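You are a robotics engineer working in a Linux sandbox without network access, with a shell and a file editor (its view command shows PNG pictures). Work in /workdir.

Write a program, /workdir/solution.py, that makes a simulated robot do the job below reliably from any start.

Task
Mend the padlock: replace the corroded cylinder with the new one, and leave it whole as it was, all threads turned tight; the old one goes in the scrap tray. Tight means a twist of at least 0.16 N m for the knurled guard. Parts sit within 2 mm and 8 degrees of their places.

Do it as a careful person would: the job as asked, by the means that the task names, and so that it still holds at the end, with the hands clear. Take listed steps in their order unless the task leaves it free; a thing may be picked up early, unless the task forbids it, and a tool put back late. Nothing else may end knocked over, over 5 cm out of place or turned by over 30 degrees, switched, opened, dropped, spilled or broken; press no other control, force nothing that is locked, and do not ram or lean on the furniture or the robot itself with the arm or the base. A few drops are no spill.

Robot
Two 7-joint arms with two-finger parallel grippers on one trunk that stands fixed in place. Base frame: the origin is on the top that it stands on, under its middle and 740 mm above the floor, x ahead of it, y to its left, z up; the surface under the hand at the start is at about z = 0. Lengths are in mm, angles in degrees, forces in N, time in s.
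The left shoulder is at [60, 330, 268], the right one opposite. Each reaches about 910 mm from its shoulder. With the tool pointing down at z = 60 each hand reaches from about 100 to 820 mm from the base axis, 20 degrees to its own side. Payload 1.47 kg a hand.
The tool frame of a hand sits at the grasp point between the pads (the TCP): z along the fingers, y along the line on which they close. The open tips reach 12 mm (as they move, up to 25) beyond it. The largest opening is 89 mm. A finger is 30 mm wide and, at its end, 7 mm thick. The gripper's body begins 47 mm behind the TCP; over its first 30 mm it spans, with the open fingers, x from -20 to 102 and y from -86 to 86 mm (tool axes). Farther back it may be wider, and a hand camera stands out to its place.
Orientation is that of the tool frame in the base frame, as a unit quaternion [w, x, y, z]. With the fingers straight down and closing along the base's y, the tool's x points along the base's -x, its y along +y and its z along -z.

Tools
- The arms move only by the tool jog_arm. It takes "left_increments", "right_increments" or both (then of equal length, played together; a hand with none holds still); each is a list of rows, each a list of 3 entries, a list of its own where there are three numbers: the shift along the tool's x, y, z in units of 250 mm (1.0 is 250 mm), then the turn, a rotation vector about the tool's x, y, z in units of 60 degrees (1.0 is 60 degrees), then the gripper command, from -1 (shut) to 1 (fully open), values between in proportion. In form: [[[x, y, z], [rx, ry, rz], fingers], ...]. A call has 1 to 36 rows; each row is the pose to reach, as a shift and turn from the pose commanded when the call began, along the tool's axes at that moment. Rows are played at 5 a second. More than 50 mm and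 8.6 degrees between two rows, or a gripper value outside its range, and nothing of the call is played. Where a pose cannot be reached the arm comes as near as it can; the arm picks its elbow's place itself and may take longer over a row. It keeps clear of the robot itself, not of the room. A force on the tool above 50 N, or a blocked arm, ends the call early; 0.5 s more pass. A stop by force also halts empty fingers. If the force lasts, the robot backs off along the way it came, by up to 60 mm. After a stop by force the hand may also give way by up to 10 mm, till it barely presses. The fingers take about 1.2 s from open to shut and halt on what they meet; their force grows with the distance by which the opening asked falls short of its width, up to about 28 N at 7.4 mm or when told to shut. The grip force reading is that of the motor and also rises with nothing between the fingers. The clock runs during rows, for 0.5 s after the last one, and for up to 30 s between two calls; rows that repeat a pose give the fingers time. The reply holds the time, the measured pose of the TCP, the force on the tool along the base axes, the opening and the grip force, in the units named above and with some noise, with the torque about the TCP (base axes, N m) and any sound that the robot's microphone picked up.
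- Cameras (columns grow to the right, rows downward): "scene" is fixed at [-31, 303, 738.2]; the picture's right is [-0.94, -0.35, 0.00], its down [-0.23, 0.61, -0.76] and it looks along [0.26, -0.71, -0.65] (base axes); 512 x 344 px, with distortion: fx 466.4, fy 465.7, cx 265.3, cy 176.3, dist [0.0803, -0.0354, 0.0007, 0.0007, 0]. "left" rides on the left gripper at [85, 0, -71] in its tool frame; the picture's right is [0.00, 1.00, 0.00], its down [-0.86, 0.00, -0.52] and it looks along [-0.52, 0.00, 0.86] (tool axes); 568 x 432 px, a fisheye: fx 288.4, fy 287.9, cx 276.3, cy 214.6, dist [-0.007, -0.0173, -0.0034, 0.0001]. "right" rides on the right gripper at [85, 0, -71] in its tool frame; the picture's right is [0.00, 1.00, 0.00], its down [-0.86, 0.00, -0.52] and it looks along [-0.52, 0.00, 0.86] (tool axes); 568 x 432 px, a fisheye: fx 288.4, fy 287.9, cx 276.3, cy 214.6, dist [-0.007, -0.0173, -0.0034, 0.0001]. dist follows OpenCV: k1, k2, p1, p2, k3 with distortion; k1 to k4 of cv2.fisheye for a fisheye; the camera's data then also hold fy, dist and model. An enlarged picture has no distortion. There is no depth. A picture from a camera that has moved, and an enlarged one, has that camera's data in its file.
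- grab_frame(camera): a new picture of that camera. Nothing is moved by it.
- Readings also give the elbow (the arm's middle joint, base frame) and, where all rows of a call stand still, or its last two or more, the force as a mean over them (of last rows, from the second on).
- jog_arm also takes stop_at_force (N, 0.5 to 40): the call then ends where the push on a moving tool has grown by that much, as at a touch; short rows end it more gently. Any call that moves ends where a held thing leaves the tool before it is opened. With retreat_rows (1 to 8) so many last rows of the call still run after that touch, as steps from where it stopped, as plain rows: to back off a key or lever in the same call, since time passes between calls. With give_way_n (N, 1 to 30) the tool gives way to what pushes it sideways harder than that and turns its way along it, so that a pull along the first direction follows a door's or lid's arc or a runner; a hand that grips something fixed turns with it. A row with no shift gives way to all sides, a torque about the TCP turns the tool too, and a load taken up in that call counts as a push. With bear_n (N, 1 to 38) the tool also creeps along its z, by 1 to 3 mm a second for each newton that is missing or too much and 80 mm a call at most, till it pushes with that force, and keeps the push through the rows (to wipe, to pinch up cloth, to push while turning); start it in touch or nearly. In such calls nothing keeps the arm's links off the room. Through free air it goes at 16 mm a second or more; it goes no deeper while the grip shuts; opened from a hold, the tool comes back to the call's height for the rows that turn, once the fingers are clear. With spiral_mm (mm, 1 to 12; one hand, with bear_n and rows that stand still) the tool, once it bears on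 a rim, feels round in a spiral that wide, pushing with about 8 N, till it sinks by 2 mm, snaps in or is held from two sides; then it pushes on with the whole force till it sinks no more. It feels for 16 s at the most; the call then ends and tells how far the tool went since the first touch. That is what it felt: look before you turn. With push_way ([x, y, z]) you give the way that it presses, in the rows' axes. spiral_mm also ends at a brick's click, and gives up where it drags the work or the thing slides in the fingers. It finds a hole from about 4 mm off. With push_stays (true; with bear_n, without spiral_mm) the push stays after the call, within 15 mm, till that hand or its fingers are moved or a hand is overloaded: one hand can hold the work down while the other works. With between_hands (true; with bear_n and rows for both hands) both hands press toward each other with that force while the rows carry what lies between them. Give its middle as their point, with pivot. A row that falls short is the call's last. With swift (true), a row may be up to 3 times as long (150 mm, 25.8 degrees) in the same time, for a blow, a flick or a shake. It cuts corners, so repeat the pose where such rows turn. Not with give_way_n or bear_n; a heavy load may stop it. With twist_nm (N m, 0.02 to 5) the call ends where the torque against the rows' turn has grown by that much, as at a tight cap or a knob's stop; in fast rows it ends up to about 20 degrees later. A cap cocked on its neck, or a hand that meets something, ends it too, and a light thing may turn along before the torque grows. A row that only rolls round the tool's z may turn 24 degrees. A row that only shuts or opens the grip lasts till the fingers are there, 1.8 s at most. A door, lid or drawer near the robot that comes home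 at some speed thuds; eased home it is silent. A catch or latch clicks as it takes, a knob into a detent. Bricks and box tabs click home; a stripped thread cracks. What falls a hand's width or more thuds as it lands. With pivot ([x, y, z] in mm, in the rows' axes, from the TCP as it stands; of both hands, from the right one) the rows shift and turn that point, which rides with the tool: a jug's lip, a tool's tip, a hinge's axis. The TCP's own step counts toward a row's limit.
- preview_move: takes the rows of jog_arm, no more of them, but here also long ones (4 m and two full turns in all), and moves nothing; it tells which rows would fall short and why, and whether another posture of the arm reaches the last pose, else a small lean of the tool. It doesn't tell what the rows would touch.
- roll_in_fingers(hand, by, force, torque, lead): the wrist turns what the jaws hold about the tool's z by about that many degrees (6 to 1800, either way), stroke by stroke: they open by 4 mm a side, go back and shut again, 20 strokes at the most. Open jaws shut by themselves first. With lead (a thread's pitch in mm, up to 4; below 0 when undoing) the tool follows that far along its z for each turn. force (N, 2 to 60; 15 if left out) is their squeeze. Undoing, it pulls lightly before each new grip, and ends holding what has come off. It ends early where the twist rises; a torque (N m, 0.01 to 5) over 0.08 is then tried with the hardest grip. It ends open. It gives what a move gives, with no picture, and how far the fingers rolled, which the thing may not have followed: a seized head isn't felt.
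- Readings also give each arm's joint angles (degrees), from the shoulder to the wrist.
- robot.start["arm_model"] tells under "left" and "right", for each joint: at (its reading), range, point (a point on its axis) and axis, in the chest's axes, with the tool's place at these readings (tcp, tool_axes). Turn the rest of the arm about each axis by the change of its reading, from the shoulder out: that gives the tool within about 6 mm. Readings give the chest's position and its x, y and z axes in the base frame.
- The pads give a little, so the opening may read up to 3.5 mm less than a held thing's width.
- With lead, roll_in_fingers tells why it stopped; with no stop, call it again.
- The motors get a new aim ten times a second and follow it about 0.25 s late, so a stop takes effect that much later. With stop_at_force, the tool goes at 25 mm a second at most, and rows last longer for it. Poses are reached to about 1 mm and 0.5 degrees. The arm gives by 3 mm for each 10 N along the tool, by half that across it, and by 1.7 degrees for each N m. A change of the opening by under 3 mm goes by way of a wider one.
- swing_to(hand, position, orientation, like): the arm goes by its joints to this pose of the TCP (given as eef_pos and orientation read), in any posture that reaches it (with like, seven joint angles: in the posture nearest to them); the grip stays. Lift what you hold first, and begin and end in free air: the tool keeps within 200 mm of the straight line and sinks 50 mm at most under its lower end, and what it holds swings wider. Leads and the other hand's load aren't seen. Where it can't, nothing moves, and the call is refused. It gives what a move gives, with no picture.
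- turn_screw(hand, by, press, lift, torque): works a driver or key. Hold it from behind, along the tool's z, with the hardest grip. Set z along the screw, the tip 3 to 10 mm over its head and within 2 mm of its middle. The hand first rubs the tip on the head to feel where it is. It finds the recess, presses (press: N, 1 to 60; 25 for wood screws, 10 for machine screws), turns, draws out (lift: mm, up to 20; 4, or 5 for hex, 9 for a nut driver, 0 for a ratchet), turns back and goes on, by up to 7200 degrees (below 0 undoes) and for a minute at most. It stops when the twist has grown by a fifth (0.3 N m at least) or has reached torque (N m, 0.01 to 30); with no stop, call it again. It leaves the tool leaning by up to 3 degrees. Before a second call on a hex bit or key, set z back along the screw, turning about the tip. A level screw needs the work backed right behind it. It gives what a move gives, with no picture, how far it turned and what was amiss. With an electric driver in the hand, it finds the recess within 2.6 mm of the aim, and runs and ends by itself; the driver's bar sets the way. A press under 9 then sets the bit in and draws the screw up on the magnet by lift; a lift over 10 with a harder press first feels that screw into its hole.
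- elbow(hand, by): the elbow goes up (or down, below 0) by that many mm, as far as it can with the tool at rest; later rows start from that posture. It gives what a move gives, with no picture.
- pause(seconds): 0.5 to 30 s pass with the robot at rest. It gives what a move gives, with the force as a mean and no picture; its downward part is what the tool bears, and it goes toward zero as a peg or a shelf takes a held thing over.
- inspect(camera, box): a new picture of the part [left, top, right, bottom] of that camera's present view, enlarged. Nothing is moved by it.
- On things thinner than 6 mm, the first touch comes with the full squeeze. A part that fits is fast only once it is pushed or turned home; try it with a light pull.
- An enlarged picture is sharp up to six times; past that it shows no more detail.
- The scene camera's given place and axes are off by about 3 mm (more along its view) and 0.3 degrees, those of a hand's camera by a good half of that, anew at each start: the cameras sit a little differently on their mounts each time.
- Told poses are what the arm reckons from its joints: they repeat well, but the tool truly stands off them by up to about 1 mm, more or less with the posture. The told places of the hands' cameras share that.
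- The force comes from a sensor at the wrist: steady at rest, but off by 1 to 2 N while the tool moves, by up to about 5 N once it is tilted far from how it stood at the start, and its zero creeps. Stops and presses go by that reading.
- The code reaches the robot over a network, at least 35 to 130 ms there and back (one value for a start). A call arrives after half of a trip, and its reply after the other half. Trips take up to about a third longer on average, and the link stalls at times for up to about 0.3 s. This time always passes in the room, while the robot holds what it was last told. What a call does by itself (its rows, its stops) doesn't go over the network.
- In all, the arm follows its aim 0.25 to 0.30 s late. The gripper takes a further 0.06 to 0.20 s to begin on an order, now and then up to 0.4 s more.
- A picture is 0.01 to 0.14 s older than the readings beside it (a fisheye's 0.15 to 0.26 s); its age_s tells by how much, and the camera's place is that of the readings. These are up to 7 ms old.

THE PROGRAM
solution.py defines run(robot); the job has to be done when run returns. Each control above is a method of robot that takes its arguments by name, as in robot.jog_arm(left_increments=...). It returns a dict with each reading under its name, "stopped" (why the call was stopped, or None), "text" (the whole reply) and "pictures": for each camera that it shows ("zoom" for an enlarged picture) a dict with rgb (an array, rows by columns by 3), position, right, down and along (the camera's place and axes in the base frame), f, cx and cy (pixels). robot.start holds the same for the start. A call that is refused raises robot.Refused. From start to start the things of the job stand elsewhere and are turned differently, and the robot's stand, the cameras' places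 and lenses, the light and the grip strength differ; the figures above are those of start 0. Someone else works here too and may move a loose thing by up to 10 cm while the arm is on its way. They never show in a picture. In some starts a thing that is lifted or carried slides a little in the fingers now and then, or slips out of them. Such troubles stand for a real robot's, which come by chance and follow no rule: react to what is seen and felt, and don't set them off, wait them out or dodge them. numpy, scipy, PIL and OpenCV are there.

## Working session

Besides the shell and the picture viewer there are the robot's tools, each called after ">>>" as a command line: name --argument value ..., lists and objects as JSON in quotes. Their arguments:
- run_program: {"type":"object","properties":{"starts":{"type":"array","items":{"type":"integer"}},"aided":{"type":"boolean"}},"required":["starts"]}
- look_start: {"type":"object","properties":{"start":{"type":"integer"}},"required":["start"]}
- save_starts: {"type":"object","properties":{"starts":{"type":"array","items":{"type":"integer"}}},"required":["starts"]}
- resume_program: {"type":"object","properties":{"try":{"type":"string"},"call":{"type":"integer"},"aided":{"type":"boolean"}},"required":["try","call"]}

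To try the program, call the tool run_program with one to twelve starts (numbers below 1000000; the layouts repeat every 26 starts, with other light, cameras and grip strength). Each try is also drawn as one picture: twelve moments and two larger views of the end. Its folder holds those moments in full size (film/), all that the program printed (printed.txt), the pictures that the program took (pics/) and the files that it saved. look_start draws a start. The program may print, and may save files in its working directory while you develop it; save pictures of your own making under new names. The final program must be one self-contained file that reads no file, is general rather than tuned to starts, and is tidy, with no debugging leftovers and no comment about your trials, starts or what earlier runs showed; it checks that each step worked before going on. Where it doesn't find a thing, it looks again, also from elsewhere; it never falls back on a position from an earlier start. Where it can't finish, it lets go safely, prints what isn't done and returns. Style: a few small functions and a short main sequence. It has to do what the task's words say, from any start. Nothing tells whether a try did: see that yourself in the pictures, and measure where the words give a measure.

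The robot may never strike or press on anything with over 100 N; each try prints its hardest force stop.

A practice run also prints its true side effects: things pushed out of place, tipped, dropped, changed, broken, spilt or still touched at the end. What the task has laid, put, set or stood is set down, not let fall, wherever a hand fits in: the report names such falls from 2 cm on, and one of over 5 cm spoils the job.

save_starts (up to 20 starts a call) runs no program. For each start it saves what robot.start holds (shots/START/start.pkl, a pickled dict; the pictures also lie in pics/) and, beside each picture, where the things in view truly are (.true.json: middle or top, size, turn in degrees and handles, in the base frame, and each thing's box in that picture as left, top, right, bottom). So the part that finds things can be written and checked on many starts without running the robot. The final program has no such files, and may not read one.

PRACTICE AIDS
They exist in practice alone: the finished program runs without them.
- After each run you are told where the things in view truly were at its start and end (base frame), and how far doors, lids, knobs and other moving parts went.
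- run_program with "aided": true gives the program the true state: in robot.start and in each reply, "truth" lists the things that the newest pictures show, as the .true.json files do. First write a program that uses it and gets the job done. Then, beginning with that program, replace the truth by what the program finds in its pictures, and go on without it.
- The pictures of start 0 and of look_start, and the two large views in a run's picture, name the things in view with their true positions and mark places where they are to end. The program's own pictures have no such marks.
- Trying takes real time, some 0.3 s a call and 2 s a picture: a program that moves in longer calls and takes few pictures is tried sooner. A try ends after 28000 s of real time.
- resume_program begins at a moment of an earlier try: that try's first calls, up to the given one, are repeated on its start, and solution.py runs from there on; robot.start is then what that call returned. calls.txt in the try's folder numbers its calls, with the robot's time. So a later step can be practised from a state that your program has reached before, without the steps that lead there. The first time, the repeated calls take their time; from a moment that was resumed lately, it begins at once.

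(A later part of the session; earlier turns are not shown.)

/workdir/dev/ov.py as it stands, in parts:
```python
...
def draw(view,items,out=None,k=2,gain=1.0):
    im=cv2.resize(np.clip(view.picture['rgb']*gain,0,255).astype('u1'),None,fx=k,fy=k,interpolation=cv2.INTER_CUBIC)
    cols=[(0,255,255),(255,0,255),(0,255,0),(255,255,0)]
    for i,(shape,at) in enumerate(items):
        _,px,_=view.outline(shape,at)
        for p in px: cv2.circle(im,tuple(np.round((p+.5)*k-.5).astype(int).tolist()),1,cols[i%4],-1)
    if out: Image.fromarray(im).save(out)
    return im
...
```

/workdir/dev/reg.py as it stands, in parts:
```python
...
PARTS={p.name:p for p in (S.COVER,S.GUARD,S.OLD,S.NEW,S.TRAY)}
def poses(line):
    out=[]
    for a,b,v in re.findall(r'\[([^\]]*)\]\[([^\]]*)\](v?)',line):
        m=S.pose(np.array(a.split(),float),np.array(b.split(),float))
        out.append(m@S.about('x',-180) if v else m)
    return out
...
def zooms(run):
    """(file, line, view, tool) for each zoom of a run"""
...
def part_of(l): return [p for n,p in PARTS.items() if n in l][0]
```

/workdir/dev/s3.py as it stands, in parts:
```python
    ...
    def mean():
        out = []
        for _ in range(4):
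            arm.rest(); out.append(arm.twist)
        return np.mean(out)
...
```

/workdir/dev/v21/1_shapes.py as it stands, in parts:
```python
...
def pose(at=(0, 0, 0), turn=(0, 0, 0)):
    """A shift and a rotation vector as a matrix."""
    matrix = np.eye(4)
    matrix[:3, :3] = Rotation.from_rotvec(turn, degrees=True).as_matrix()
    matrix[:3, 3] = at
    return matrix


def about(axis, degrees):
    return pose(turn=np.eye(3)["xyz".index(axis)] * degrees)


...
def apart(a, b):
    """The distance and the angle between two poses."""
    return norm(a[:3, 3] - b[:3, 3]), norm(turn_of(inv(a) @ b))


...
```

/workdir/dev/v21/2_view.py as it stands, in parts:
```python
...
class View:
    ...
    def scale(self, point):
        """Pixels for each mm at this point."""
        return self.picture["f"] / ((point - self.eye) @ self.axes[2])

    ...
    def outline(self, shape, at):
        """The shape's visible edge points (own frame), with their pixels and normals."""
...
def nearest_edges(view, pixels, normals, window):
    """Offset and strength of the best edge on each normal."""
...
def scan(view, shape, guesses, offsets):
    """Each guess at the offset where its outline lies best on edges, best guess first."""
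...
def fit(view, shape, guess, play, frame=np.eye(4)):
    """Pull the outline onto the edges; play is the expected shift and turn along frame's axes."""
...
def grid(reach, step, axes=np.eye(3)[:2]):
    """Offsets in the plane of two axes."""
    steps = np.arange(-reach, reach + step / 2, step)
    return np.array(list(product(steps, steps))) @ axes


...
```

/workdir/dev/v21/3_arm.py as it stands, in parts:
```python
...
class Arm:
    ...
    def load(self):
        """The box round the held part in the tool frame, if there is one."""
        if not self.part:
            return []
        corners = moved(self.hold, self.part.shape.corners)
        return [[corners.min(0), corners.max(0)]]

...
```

View /workdir/runs/026_start51/film.png

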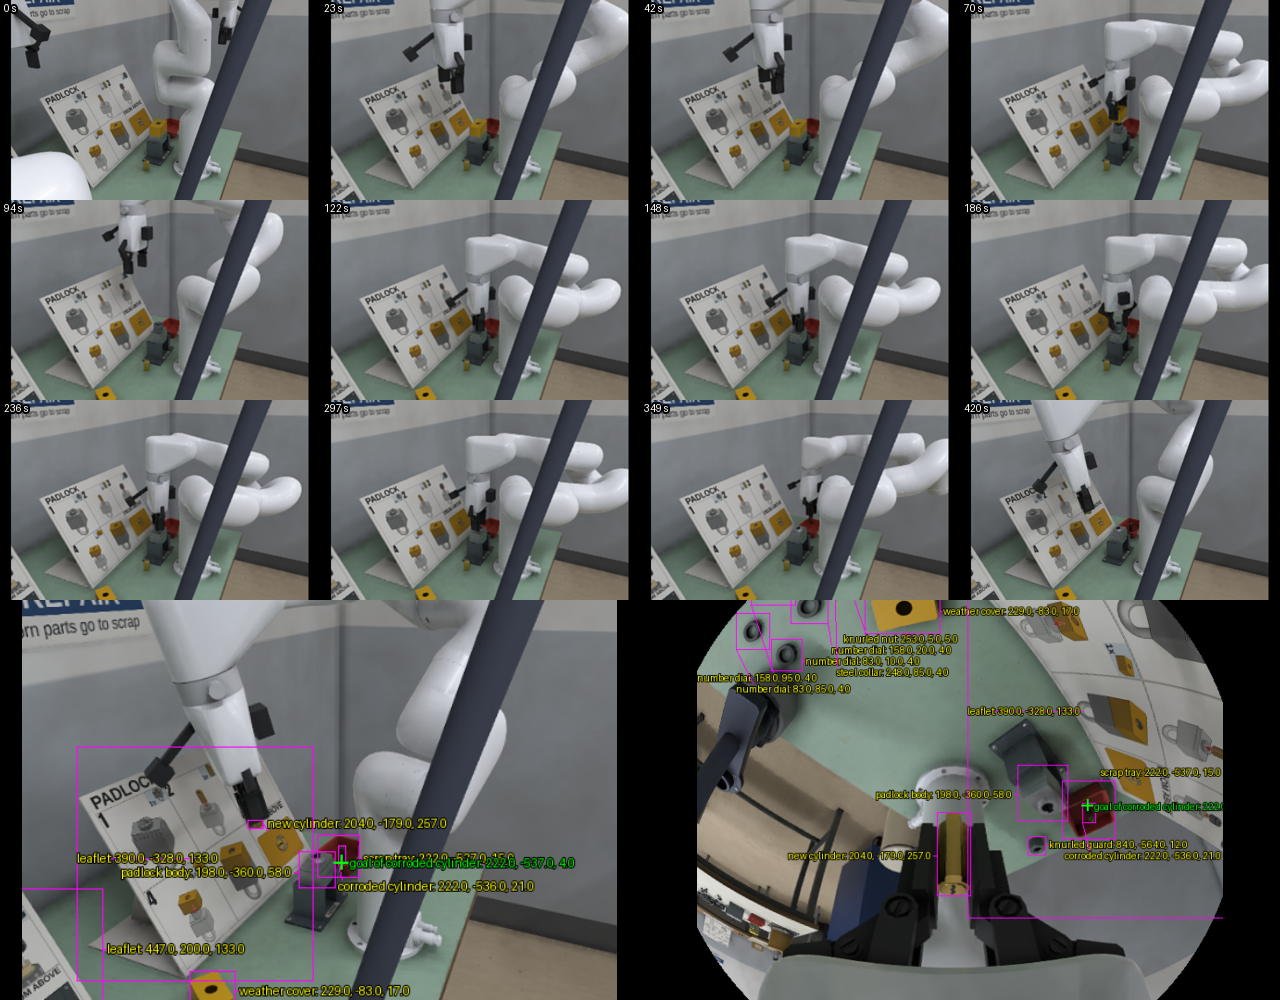

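```bash
cd /workdir && awk '$1>=385 && $1<=416' runs/026_start51/log.txt | cut -c1-220; cat dev/z.py; python3 dev/z.py 026_start51 393 413
```

```text
389 see new cylinder [ 195.  -261.6   17. ][ 0.   0.1 51.3] 0.95 151 flipped 0.99 99
394 grasp new cylinder [ 198.2 -257.5   36.2][-6.3 13.8 51.1]v 14.8 14.94 [ 0.  -0.5  0.3] 27.4
397 hold new cylinder [-0.6  0.1 20.3][-0.2 14.8  0.3]v change [-0.5 -0.1 -0.3][ 0.  -0.2 -0.3] 0.9 14.8
397 option 210 -11.65 [ 207.9 -175.8   36.5][-6.  14.  45.9]v [213.7  46.2  36.5  -0.   14.8] 204.92 True
406 hold new cylinder [-0.6  0.2 20.3][-0.1 14.8  0.1]v change [ 0. -0.  0.][ 0.1 -0.   0.2] 0.9 14.8
412 hold new cylinder [-10.1   0.2  10.1][ 0.3 32.9 -1.4]v change [-6.6 -0.1 12.3][  0.6 -18.1   1.4] 0.91 14.8
412 set down new cylinder [ 199.8 -184.9   29.2][  7.5 -16.9  47.1] True 9.95
412 TROUBLE the place for the new cylinder is not as it was seen
414 TROUBLE there is no pose that the arm can reach
415 TROUBLE there is no pose that the arm can reach
416 TROUBLE there is no pose that the arm can reach
"""usage: z.py run t0 t1 [pattern] -> montage of zooms with fits, a.png"""
from reg import *
run,t0,t1=sys.argv[1],int(sys.argv[2]),int(sys.argv[3]); pat=sys.argv[4] if len(sys.argv)>4 else ''
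ims=[]
for name,l,view,t in zooms(run):
    if t0<=int(l.split()[0])<=t1 and re.search(pat,l) and 'camera' not in l:
        at=poses(l)[0]
        if ' hold ' in l: at=t@at
        shape=S.BODY if ' body ' in l else part_of(l).shape
        g=min(2.5,130/np.median(view.picture['rgb']))
        im=draw(view,[(shape,at)] if not os.environ.get('RAW') else [],k=1,gain=g)
        im=cv2.resize(im,(400,400)); cv2.putText(im,name+' '+' '.join(l.split()[:2]),(4,16),0,0.5,(255,255,255),1)
        ims.append(im)
n=4; ims+=[np.zeros((400,400,3),'u1')]*(-len(ims)%n)
Image.fromarray(np.vstack([np.hstack(ims[i:i+n]) for i in range(0,len(ims),n)])).save('/workdir/dev/a.png')
```

View /workdir/dev/a.png

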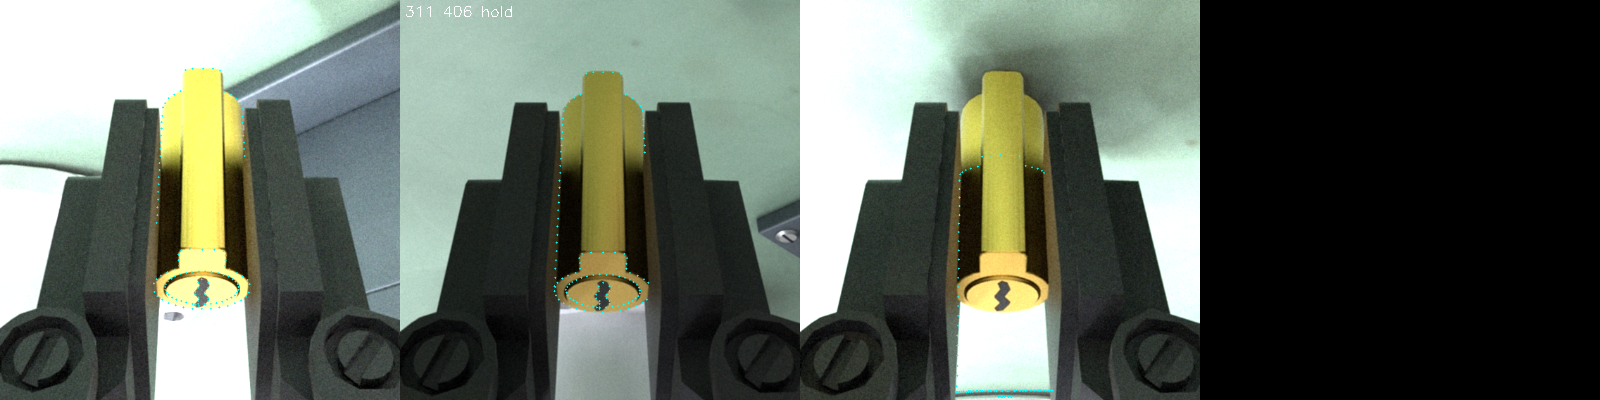

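```bash
cd /workdir && awk '$2>=0' runs/026_start51/calls.txt | sed -n 258,284p | cut -c1-250
```

```text
258 383.3 s jog_arm
259 384.7 s preview_move
260 387.5 s jog_arm
261 388.6 s pause
262 388.8 s inspect
263 390.2 s jog_arm
264 392.9 s jog_arm
265 394.5 s jog_arm
266 395.6 s jog_arm
267 396.7 s pause
268 396.8 s inspect
269 403.4 s preview_move
270 405.4 s jog_arm
271 406.5 s pause
272 406.6 s inspect
273 408.9 s jog_arm
274 411.3 s jog_arm
275 412.4 s pause
276 412.6 s inspect
277 413.9 s jog_arm
278 415.0 s jog_arm
279 416.2 s jog_arm
280 417.4 s jog_arm
281 418.5 s jog_arm
282 419.7 s jog_arm
```

```bash
cd /workdir && cat dev/reg.py; ls dev/*.py | tr '\n' ' '; ls runs | tr '\n' ' '; nproc; du -sh runs; df -h . | tail -1
```

```text
from ov import *
import glob,re,pickle,os
np.set_printoptions(suppress=True,precision=1,linewidth=200)
PARTS={p.name:p for p in (S.COVER,S.GUARD,S.OLD,S.NEW,S.TRAY)}
def poses(line):
    out=[]
    for a,b,v in re.findall(r'\[([^\]]*)\]\[([^\]]*)\](v?)',line):
        m=S.pose(np.array(a.split(),float),np.array(b.split(),float))
        out.append(m@S.about('x',-180) if v else m)
    return out
M=S.pose((85,0,-71),(0,-31.13,0))@S.about('z',90)
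def zooms(run):
    """(file, line, view, tool) for each zoom of a run"""
    s=int(run.split('start')[1])
    c0=cam_of(pic(f'/workdir/runs/{run}/pics/000_right.png'))
    d=pickle.load(open(f'/workdir/shots/{s%26}/start.pkl','rb'))
    err=c0[:3,3]-(np.array(d['right_eef_pos'])+[-85,0,71]) if s<26 else np.zeros(3)
    lines=[l for l in open(f'/workdir/runs/{run}/log.txt') if re.match(r'\d+ (camera|see|hold|body) ',l)]
    fs=sorted(glob.glob(f'/workdir/runs/{run}/pics/*zoom.png'),key=lambda f:int(os.path.basename(f).split('_')[0]))
    assert len(fs)==len(lines),(len(fs),len(lines))
    off=np.array(re.search(r'\[([^\]]*)\]',lines[0]).group(1).split(),float)
    for f,l in zip(fs,lines):
        p=pic(f); p['position']=p['position']-err; t=cam_of(p)@S.inv(M)
        w=float(l.split()[-1]) if ' hold ' in l else 89
        yield os.path.basename(f)[:-9],l,S.View(p,t@S.pose(off)@M,[(t,S.hand_boxes(w)[4:])]),t
def part_of(l): return [p for n,p in PARTS.items() if n in l][0]
dev/cal.py dev/fing.py dev/fing2.py dev/lay.py dev/lib.py dev/mkset.py dev/mont.py dev/ortho.py dev/ov.py dev/patch.py dev/reg.py dev/s1.py dev/s2.py dev/s3.py dev/s4.py dev/s5.py dev/t1.py dev/t10.py dev/t11.py dev/t12.py dev/t13.py dev/t14.py dev/t15.py dev/t16.py dev/t17.py dev/t18.py dev/t19.py dev/t2.py dev/t20.py dev/t3.py dev/t4.py dev/t5.py dev/t6.py dev/t7.py dev/t8.py dev/t9.py dev/tab.py dev/z.py 002_start1 004_start0 005_start6 006_start6 007_start6 008_start6 009_start6 010_start11 010_start19 010_start7 010_start8 011_start6 012_start6 012_start8 013_start6 014_start11 014_start3 014_start6 014_start8 015_start3 016_start11 016_start3 016_start6 016_start8 017_start11 018_start11 018_start19 018_start8 018_start9 019_start11 020_start1 020_start10 020_start11 020_start13 020_start14 020_start15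 020_start16 020_start17 020_start2 020_start24 020_start4 020_start7 021_start15 022_start11 023_start12 023_start18 023_start20 023_start21 023_start22 023_start23 023_start25 023_start26 023_start29 023_start32 023_start41 023_start5 024_start11 024_start13 024_start19 024_start2 024_start20 024_start21 024_start25 024_start32 024_start4 024_start8 025_start8 026_start27 026_start28 026_start30 026_start33 026_start34 026_start37 026_start39 026_start45 026_start46 026_start47 026_start51 026_start58 2
2.2G	runs
/dev/vda        252G  4.4G   77G   6% /
```

```bash
cd /workdir/dev && cat ov.py | head -30; cat > t21.py <<'EOF'
from reg import *
import sys
from multiprocessing import Pool
def one(run):
    out=[]
    try: zs=list(zooms(run))
    except Exception as e: return [(run,'ERR',str(e))]
    for name,l,view,t in zs:
        if ' hold ' not in l: continue
        part=part_of(l); found,change=poses(l)[:2]
        hold=found@S.inv(change)
        mid=S.pose(hold[:3,3])
        guesses=[t@mid@S.about('y',tip)@S.inv(mid)@hold for tip in sorted(range(-24,25,4),key=abs)]
        offs=S.grid(14,0.8,t[:3,[0,2]].T)
        fits=[S.fit(view,part.shape,at,S.HELD,t) for at in S.scan(view,part.shape,guesses,offs)[:6]]
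        fits.append(S.fit(view,part.shape,guesses[0],S.HELD,t))
        out.append((run,name,part.name,hold,[(S.inv(t)@f.at,f.share,f.dots) for f in fits]))
    return out
runs=[os.path.basename(r) for r in sorted(glob.glob('/workdir/runs/02[346]_*'))]
with Pool(2) as p: res=sum(p.map(one,runs),[])
pickle.dump(res,open('holds.pkl','wb'))
print(len(res),[r for r in res if r[1]=='ERR'])
EOF
time python3 t21.py
```

```text
import sys, json, numpy as np, cv2
sys.path.insert(0,'/workdir')
from PIL import Image
import solution as S
def pic(path):
    d=json.load(open(path.replace('.png','.json')))
    d={k:(np.array(v) if isinstance(v,list) else v) for k,v in d.items()}
    d['rgb']=np.array(Image.open(path).convert('RGB'))
    return d
def draw(view,items,out=None,k=2,gain=1.0):
    im=cv2.resize(np.clip(view.picture['rgb']*gain,0,255).astype('u1'),None,fx=k,fy=k,interpolation=cv2.INTER_CUBIC)
    cols=[(0,255,255),(255,0,255),(0,255,0),(255,255,0)]
    for i,(shape,at) in enumerate(items):
        _,px,_=view.outline(shape,at)
        for p in px: cv2.circle(im,tuple(np.round((p+.5)*k-.5).astype(int).tolist()),1,cols[i%4],-1)
    if out: Image.fromarray(im).save(out)
    return im
def tool_of(p):
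    m=np.eye(4); m[:3,0]=-p['down']; m[:3,1]=p['right']; m[:3,2]=p['along']; m[:3,3]=p['position']
    u,_,vt=np.linalg.svd(m[:3,:3]); m[:3,:3]=u@vt
    return m@np.linalg.inv(S.pose((85,0,-71),(0,-31.2,0)))
def cam_of(p):
    m=np.eye(4); m[:3,:3]=np.c_[p['right'],p['down'],p['along']]; m[:3,3]=p['position']; return m
def fview(path,w=89):
    p=pic(path); t=tool_of(p)
    return S.View(p,cam_of(p),[(t,S.hand_boxes(w)[4:])])
def benchmap(b,out,k=4):
    im=np.zeros(b.free.shape+(3,),'u1'); im[b.free]=(60,140,80)
    im[b.leaflet>0]=(200,200,200)
    im[(b.votes['yellow']>0)&~b.free]=(230,200,0); im[(b.votes['red']>0)&~b.free]=(220,0,0)
693 []
real	1m53.206s
user	3m17.301s
sys	0m6.154s
```

```bash
cd /workdir/dev && cat > t22.py <<'EOF'
from reg import *
res=pickle.load(open('holds.pkl','rb'))
def d(a,b): return '%.1f/%.1f'%S.apart(a,b)
n=0
for run,name,part,hold,fits in res:
    a=max(fits,key=lambda f:f[1]); b=max(fits,key=lambda f:f[2]*(f[1]-0.5))
    dist,ang=S.apart(a[0],b[0])
    if dist>1 or ang>3 or S.apart(a[0],hold)[0]>2.5 or a[1]<0.7:
        print(run,name,part[:9],'share:',d(a[0],hold),'%.2f'%a[1],a[2],' dots:',d(b[0],hold),'%.2f'%b[1],b[2],' last','%.2f'%fits[-1][1],fits[-1][2])
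# margin of the best false fit
m=[]
for run,name,part,hold,fits in res:
    b=max(fits,key=lambda f:f[2]*(f[1]-0.5))
    far=[f for f in fits if S.apart(f[0],b[0])[0]>4]
    if far:
        f=max(far,key=lambda f:f[1]); g=max(far,key=lambda f:f[2]*(f[1]-0.5))
        m.append((round(b[1]-f[1],2),round(g[2]*(g[1]-0.5)/(b[2]*(b[1]-0.5)),2),run,name,part))
for x in sorted(m)[:12]: print(x)
print()
for x in sorted(m,key=lambda x:-x[1])[:8]: print(x)
EOF
python3 t22.py
```

```text
023_start12 217 corroded  share: 3.1/0.4 0.84 144  dots: 3.1/0.4 0.84 144  last 0.83 143
023_start21 227 corroded  share: 3.1/0.8 0.91 148  dots: 3.1/0.8 0.91 148  last 0.88 145
023_start22 066 weather c share: 2.8/0.5 0.87 231  dots: 2.8/0.5 0.87 231  last 0.33 231
023_start22 227 corroded  share: 3.7/0.7 0.87 145  dots: 3.7/0.7 0.87 145  last 0.85 144
023_start22 286 new cylin share: 0.9/0.6 0.91 138  dots: 0.4/0.4 0.88 152  last 0.91 138
023_start22 289 new cylin share: 0.2/0.2 0.91 138  dots: 1.6/1.0 0.90 146  last 0.89 140
023_start23 283 new cylin share: 0.9/0.5 0.87 137  dots: 0.2/0.9 0.87 143  last 0.86 138
023_start29 070 weather c share: 3.0/0.5 0.88 231  dots: 3.0/0.5 0.88 231  last 0.34 231
023_start29 182 knurled g share: 2.1/1.1 0.82 154  dots: 1.1/1.1 0.81 164  last 0.81 164
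023_start29 228 corroded  share: 3.4/0.8 0.83 144  dots: 3.4/0.8 0.83 144  last 0.83 144
023_start29 514 weather c share: 5.3/0.7 0.91 231  dots: 5.3/0.7 0.91 231  last 0.25 232
023_start32 238 corroded  share: 3.4/0.5 0.83 144  dots: 3.4/0.5 0.83 144  last 0.83 144
023_start32 330 new cylin share: 0.6/0.3 0.85 137  dots: 2.2/1.3 0.84 148  last 0.85 137
023_start41 067 weather c share: 5.5/1.2 0.85 231  dots: 5.5/1.2 0.85 231  last 0.22 230
023_start41 182 knurled g share: 2.7/0.7 0.94 170  dots: 2.7/0.7 0.94 170  last 0.91 170
023_start41 223 corroded  share: 3.6/0.4 0.84 144  dots: 3.6/0.4 0.84 144  last 0.83 144
023_start41 381 knurled g share: 7.2/0.6 0.81 167  dots: 7.2/0.6 0.81 167  last 0.19 166
024_start11 188 knurled g share: 2.7/1.2 0.86 166  dots: 2.7/1.2 0.86 166  last 0.86 166
024_start11 232 corroded  share: 3.9/0.7 0.87 144  dots: 3.9/0.7 0.87 144  last 0.83 144
024_start13 511 new cylin share: 3.8/1.1 0.65 110  dots: 3.8/1.1 0.65 110  last 0.49 128
024_start13 649 new cylin share: 7.3/20.1 0.80 124  dots: 7.3/20.1 0.80 124  last 0.76 131
024_start19 539 new cylin share: 2.5/8.3 0.78 68  dots: 0.5/1.4 0.76 136  last 0.74 142
024_start19 609 new cylin share: 0.4/2.7 0.92 71  dots: 0.2/4.0 0.78 143  last 0.90 71
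024_start19 614 new cylin share: 0.2/0.7 0.93 71  dots: 0.3/5.6 0.75 142  last 0.92 71
024_start21 228 corroded  share: 3.3/0.6 0.86 152  dots: 3.3/0.6 0.86 152  last 0.84 153
024_start25 181 knurled g share: 2.9/1.7 0.88 167  dots: 2.9/1.7 0.88 167  last 0.86 167
024_start25 438 new cylin share: 8.2/19.6 0.88 140  dots: 8.2/19.6 0.88 140  last 0.85 143
024_start25 463 new cylin share: 0.3/0.7 0.88 137  dots: 7.8/19.4 0.88 143  last 0.88 137
024_start32 213 corroded  share: 3.3/1.0 0.87 152  dots: 3.3/1.0 0.87 152  last 0.87 152
024_start4 180 knurled g share: 3.2/1.4 0.82 167  dots: 3.2/1.4 0.82 167  last 0.81 167
026_start27 528 weather c share: 9.0/0.3 0.86 237  dots: 9.0/0.3 0.86 237  last 0.28 240
026_start28 236 corroded  share: 2.8/0.8 0.85 144  dots: 2.6/0.9 0.83 151  last 0.83 151
026_start28 281 new cylin share: 2.9/3.7 0.87 138  dots: 2.9/3.7 0.87 138  last 0.85 139
026_start30 188 knurled g share: 4.0/1.4 0.83 170  dots: 4.0/1.4 0.83 170  last 0.83 170
026_start33 066 weather c share: 4.0/0.3 0.86 232  dots: 4.0/0.3 0.86 232  last 0.22 231
026_start34 189 knurled g share: 4.4/0.5 0.96 162  dots: 4.4/0.5 0.96 162  last 0.16 162
026_start37 267 new cylin share: 0.8/3.4 0.95 124  dots: 3.1/6.1 0.92 144  last 0.95 124
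026_start45 235 corroded  share: 4.1/0.8 0.87 145  dots: 4.1/0.8 0.87 145  last 0.85 144
026_start45 718 weather c share: 4.8/0.3 0.93 231  dots: 4.8/0.3 0.93 231  last 0.22 230
026_start46 061 weather c share: 5.9/2.4 0.83 231  dots: 5.9/2.4 0.83 231  last 0.25 230
026_start46 180 knurled g share: 3.2/1.0 0.86 168  dots: 3.2/1.0 0.86 168  last 0.83 168
026_start46 325 new cylin share: 0.5/0.7 0.85 144  dots: 0.9/0.8 0.85 152  last 0.85 152
026_start51 316 new cylin share: 14.0/18.2 0.91 123  dots: 14.0/18.2 0.91 123  last 0.88 132
026_start58 183 knurled g share: 2.6/1.5 0.85 167  dots: 2.6/1.5 0.85 167  last 0.83 168
(np.float64(-0.0), np.float64(0.96), '024_start25', '463', 'new cylinder')
(np.float64(0.01), np.float64(0.96), '024_start32', '438', 'new cylinder')
(np.float64(0.02), np.float64(0.91), '024_start32', '419', 'new cylinder')
(np.float64(0.02), np.float64(0.96), '024_start25', '438', 'new cylinder')
(np.float64(0.02), np.float64(0.97), '024_start19', '286', 'new cylinder')
(np.float64(0.03), np.float64(0.99), '026_start51', '316', 'new cylinder')
(np.float64(0.04), np.float64(0.82), '026_start28', '290', 'new cylinder')
(np.float64(0.04), np.float64(0.86), '024_start13', '645', 'new cylinder')
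(np.float64(0.04), np.float64(0.91), '024_start13', '649', 'new cylinder')
(np.float64(0.04), np.float64(0.91), '024_start25', '459', 'new cylinder')
(np.float64(0.05), np.float64(0.82), '026_start45', '459', 'new cylinder')
(np.float64(0.05), np.float64(0.83), '026_start45', '468', 'new cylinder')

(np.float64(0.05), np.float64(1.0), '026_start33', '277', 'new cylinder')
(np.float64(0.03), np.float64(0.99), '026_start51', '316', 'new cylinder')
(np.float64(0.02), np.float64(0.97), '024_start19', '286', 'new cylinder')
(np.float64(0.02), np.float64(0.96), '024_start25', '438', 'new cylinder')
(np.float64(-0.0), np.float64(0.96), '024_start25', '463', 'new cylinder')
(np.float64(0.01), np.float64(0.96), '024_start32', '438', 'new cylinder')
(np.float64(0.04), np.float64(0.91), '024_start13', '649', 'new cylinder')
(np.float64(0.04), np.float64(0.91), '024_start25', '459', 'new cylinder')
```

```bash
cd /workdir/dev && cat > t23.py <<'EOF'
from reg import *
import sys
res=pickle.load(open('holds.pkl','rb'))
want=[a.split(':') for a in sys.argv[1:]]
ims=[]
for run,name in want:
    r=[r for r in res if r[0]==run and r[1]==name][0]
    view,t=[(v,t) for n,l,v,t in zooms(run) if n==name][0]
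    fits=r[4]; b=max(fits,key=lambda f:f[1])
    far=max([f for f in fits if S.apart(f[0],b[0])[0]>2] or [fits[-1]],key=lambda f:f[1])
    for f in (b,far):
        g=min(2.5,110/np.median(view.picture['rgb']))
        im=draw(view,[(PARTS[r[2]].shape,t@f[0])],k=1,gain=g)[60:500,140:430].copy()
        cv2.putText(im,f'{run[4:]} {name} {f[1]:.2f} {f[2]} {S.apart(f[0],r[3])[0]:.1f}',(4,16),0,0.5,(255,0,0),1)
        ims.append(cv2.resize(im,(290,440)))
n=6; ims+=[np.zeros((440,290,3),'u1')]*(-len(ims)%n)
Image.fromarray(np.vstack([np.hstack(ims[i:i+n]) for i in range(0,len(ims),n)])).save('/workdir/dev/a.png')
EOF
python3 t23.py 024_start13:649 024_start25:438 024_start25:463 024_start32:438 024_start19:286 026_start33:277
```

```text
(no output)
```

View /workdir/dev/a.png

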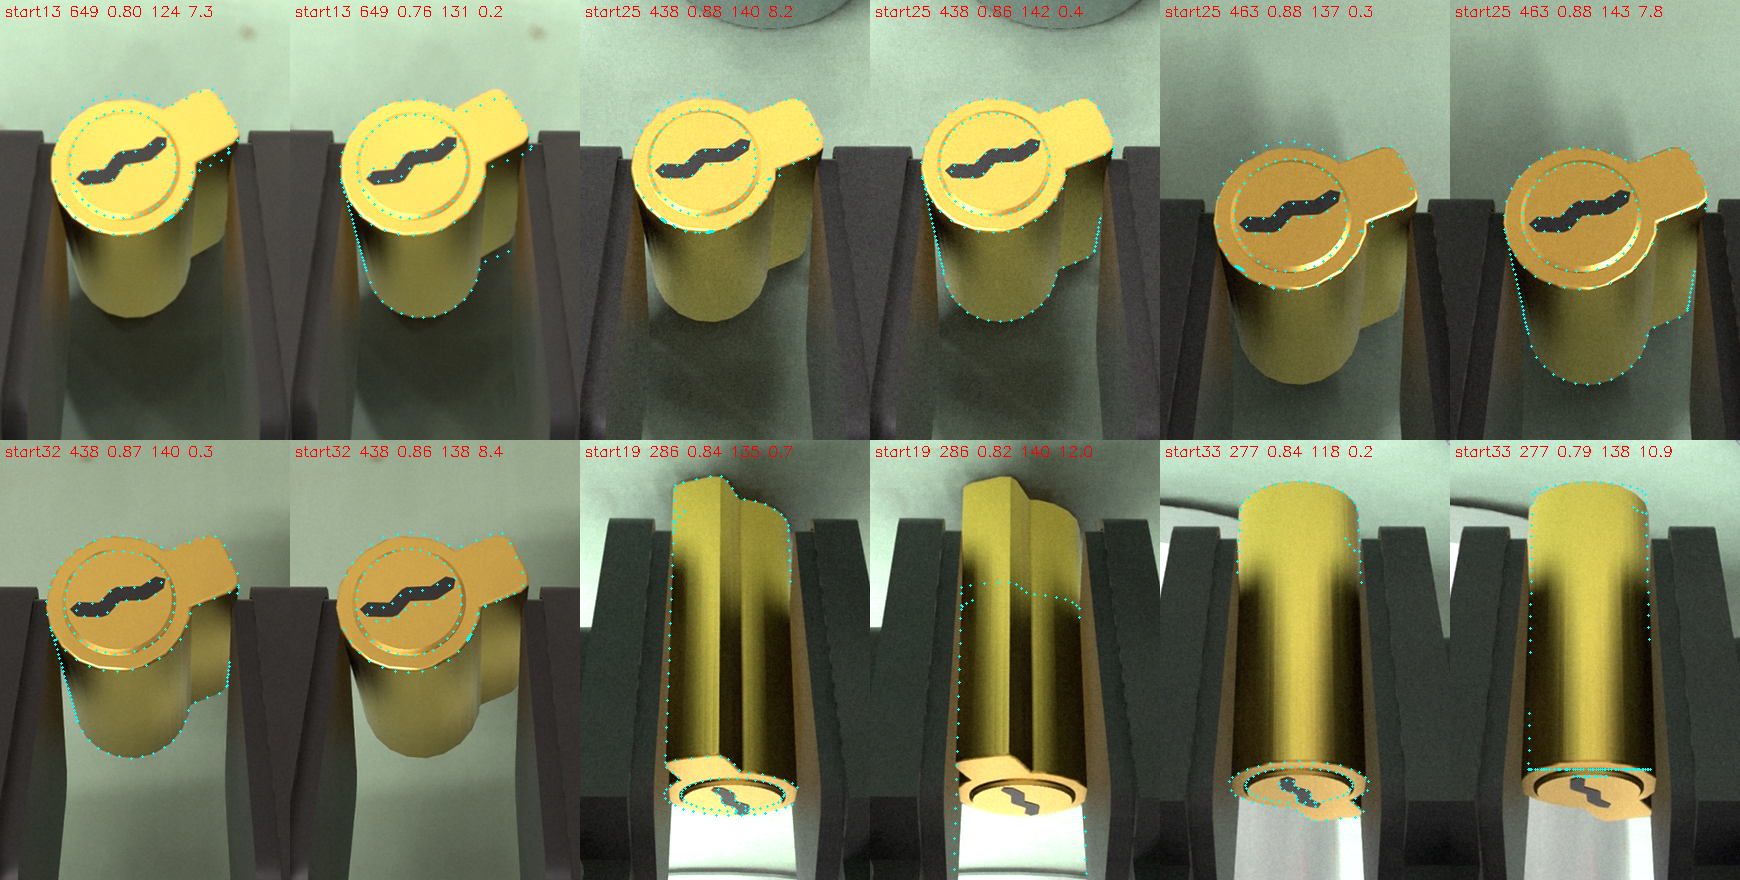

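```bash
cd /workdir/dev && cat > t24.py <<'EOF'
from reg import *
res=pickle.load(open('holds.pkl','rb'))
by={}
for r in res: by.setdefault(r[0],{})[r[1]]=r
out=[]
for run in by:
    for name,l,view,t in zooms(run):
        if name not in by[run]: continue
        r=by[run][name]; part=PARTS[r[2]]; fs=[]
        for at,share,dots in r[4]:
            if dots<30: continue
            a=t@at; scale=view.scale(a[:3,3])
            _,px,nm=view.outline(part.shape,a)
            off,st=S.nearest_edges(view,px,nm,max(4.0,1.2*scale))
            fs.append(dict(at=at,px=px,nm=nm,off=off,st=st,scale=scale,share=share))
        out.append((run,name,r[2],r[3],fs))
pickle.dump(out,open('holds2.pkl','wb'))
EOF
python3 t24.py; cat > t25.py <<'EOF'
from reg import *
from scipy.linalg import eigh
from scipy.spatial.distance import cdist
res=pickle.load(open('holds2.pkl','rb'))
def on(f,tol=0.45): return (f['st']>3.5)&(abs(f['off'])<max(1,tol*f['scale']))
def A(f): return on(f).mean()
def weights(f,r=0.8):
    return 1/(cdist(f['px'],f['px'])<r*f['scale']).sum(1)
def B(f):
    w=weights(f); return (w*on(f)).sum()/w.sum()
def B2(f):
    w=weights(f); return (w*(on(f)-0.5)).sum()/50
def C(f):
    n=f['nm']; return eigh((n*on(f)[:,None]).T@n,n.T@n)[0][0]
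def D(f):
    return (np.minimum(f['st'],10)/10*np.exp(-(f['off']/(0.3*f['scale']))**2)).mean()
def D2(f):
    w=weights(f); return (w*(np.minimum(f['st'],10)/10*np.exp(-(f['off']/(0.3*f['scale']))**2)-0.3)).sum()/50
def E(f): return on(f,0.25).mean()
def E2(f):
    w=weights(f); return (w*(on(f,0.25)-0.3)).sum()/50
def G(f):
    w=weights(f); return (w*(on(f)-0.3)).sum()/50
flip={('024_start13','649'),('024_start25','438'),('024_start25','463'),('026_start51','316'),('024_start25','459')}
for score in (A,B,B2,C,D,D2,E,E2,G):
    m=[]
    for run,name,part,hold,fs in res:
        if not fs: continue
        b=max(fs,key=lambda f:f['share'])
        far=[f for f in fs if S.apart(f['at'],b['at'])[0]>4]; near=[f for f in fs if S.apart(f['at'],b['at'])[0]<=4]
        if not far: continue
        if (run,name) in flip: far,near=near,far
        t,f=max(map(score,near)),max(map(score,far))
        m.append((round(float(f/t),2),run[4:]+':'+name))
    print(score.__name__,sorted(m)[::-1][:9])
EOF
python3 t25.py
```

```text
A [(1.06, 'start13:649'), (1.04, 'start51:316'), (1.04, 'start25:459'), (1.04, 'start25:438'), (1.0, 'start25:463'), (0.99, 'start32:438'), (0.98, 'start13:645'), (0.97, 'start19:286'), (0.96, 'start45:459')]
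B [(1.02, 'start13:645'), (1.0, 'start51:316'), (1.0, 'start33:277'), (0.97, 'start13:649'), (0.95, 'start20:425'), (0.95, 'start19:539'), (0.94, 'start33:281'), (0.93, 'start20:417'), (0.92, 'start25:463')]
B2 [(0.88, 'start19:539'), (0.85, 'start13:645'), (0.8, 'start37:278'), (0.8, 'start37:274'), (0.76, 'start13:649'), (0.72, 'start32:408'), (0.7, 'start33:277'), (0.69, 'start25:554'), (0.69, 'start20:425')]
C [(1.11, 'start25:438'), (1.06, 'start51:316'), (1.04, 'start25:459'), (1.03, 'start19:286'), (1.02, 'start25:463'), (1.0, 'start13:649'), (0.98, 'start32:419'), (0.95, 'start25:554'), (0.94, 'start32:414')]
D [(1.04, 'start13:649'), (1.01, 'start51:316'), (0.95, 'start28:290'), (0.94, 'start20:425'), (0.93, 'start25:438'), (0.93, 'start19:286'), (0.9, 'start25:463'), (0.88, 'start20:429'), (0.88, 'start19:539')]
D2 [(0.78, 'start19:539'), (0.71, 'start37:278'), (0.7, 'start37:274'), (0.69, 'start19:488'), (0.68, 'start25:281'), (0.67, 'start19:479'), (0.64, 'start13:649'), (0.63, 'start37:267'), (0.61, 'start26:330')]
E [(1.08, 'start51:316'), (1.08, 'start13:649'), (1.0, 'start25:438'), (0.96, 'start28:290'), (0.96, 'start19:286'), (0.93, 'start20:425'), (0.91, 'start25:463'), (0.9, 'start20:429'), (0.87, 'start51:311')]
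E2 [(0.76, 'start25:281'), (0.76, 'start19:539'), (0.75, 'start13:649'), (0.71, 'start37:278'), (0.71, 'start37:274'), (0.63, 'start20:425'), (0.62, 'start30:293'), (0.61, 'start30:284'), (0.61, 'start19:488')]
G [(0.92, 'start37:278'), (0.92, 'start37:274'), (0.89, 'start19:539'), (0.83, 'start13:645'), (0.82, 'start32:408'), (0.81, 'start25:554'), (0.79, 'start25:281'), (0.78, 'start37:267'), (0.78, 'start13:649')]
```

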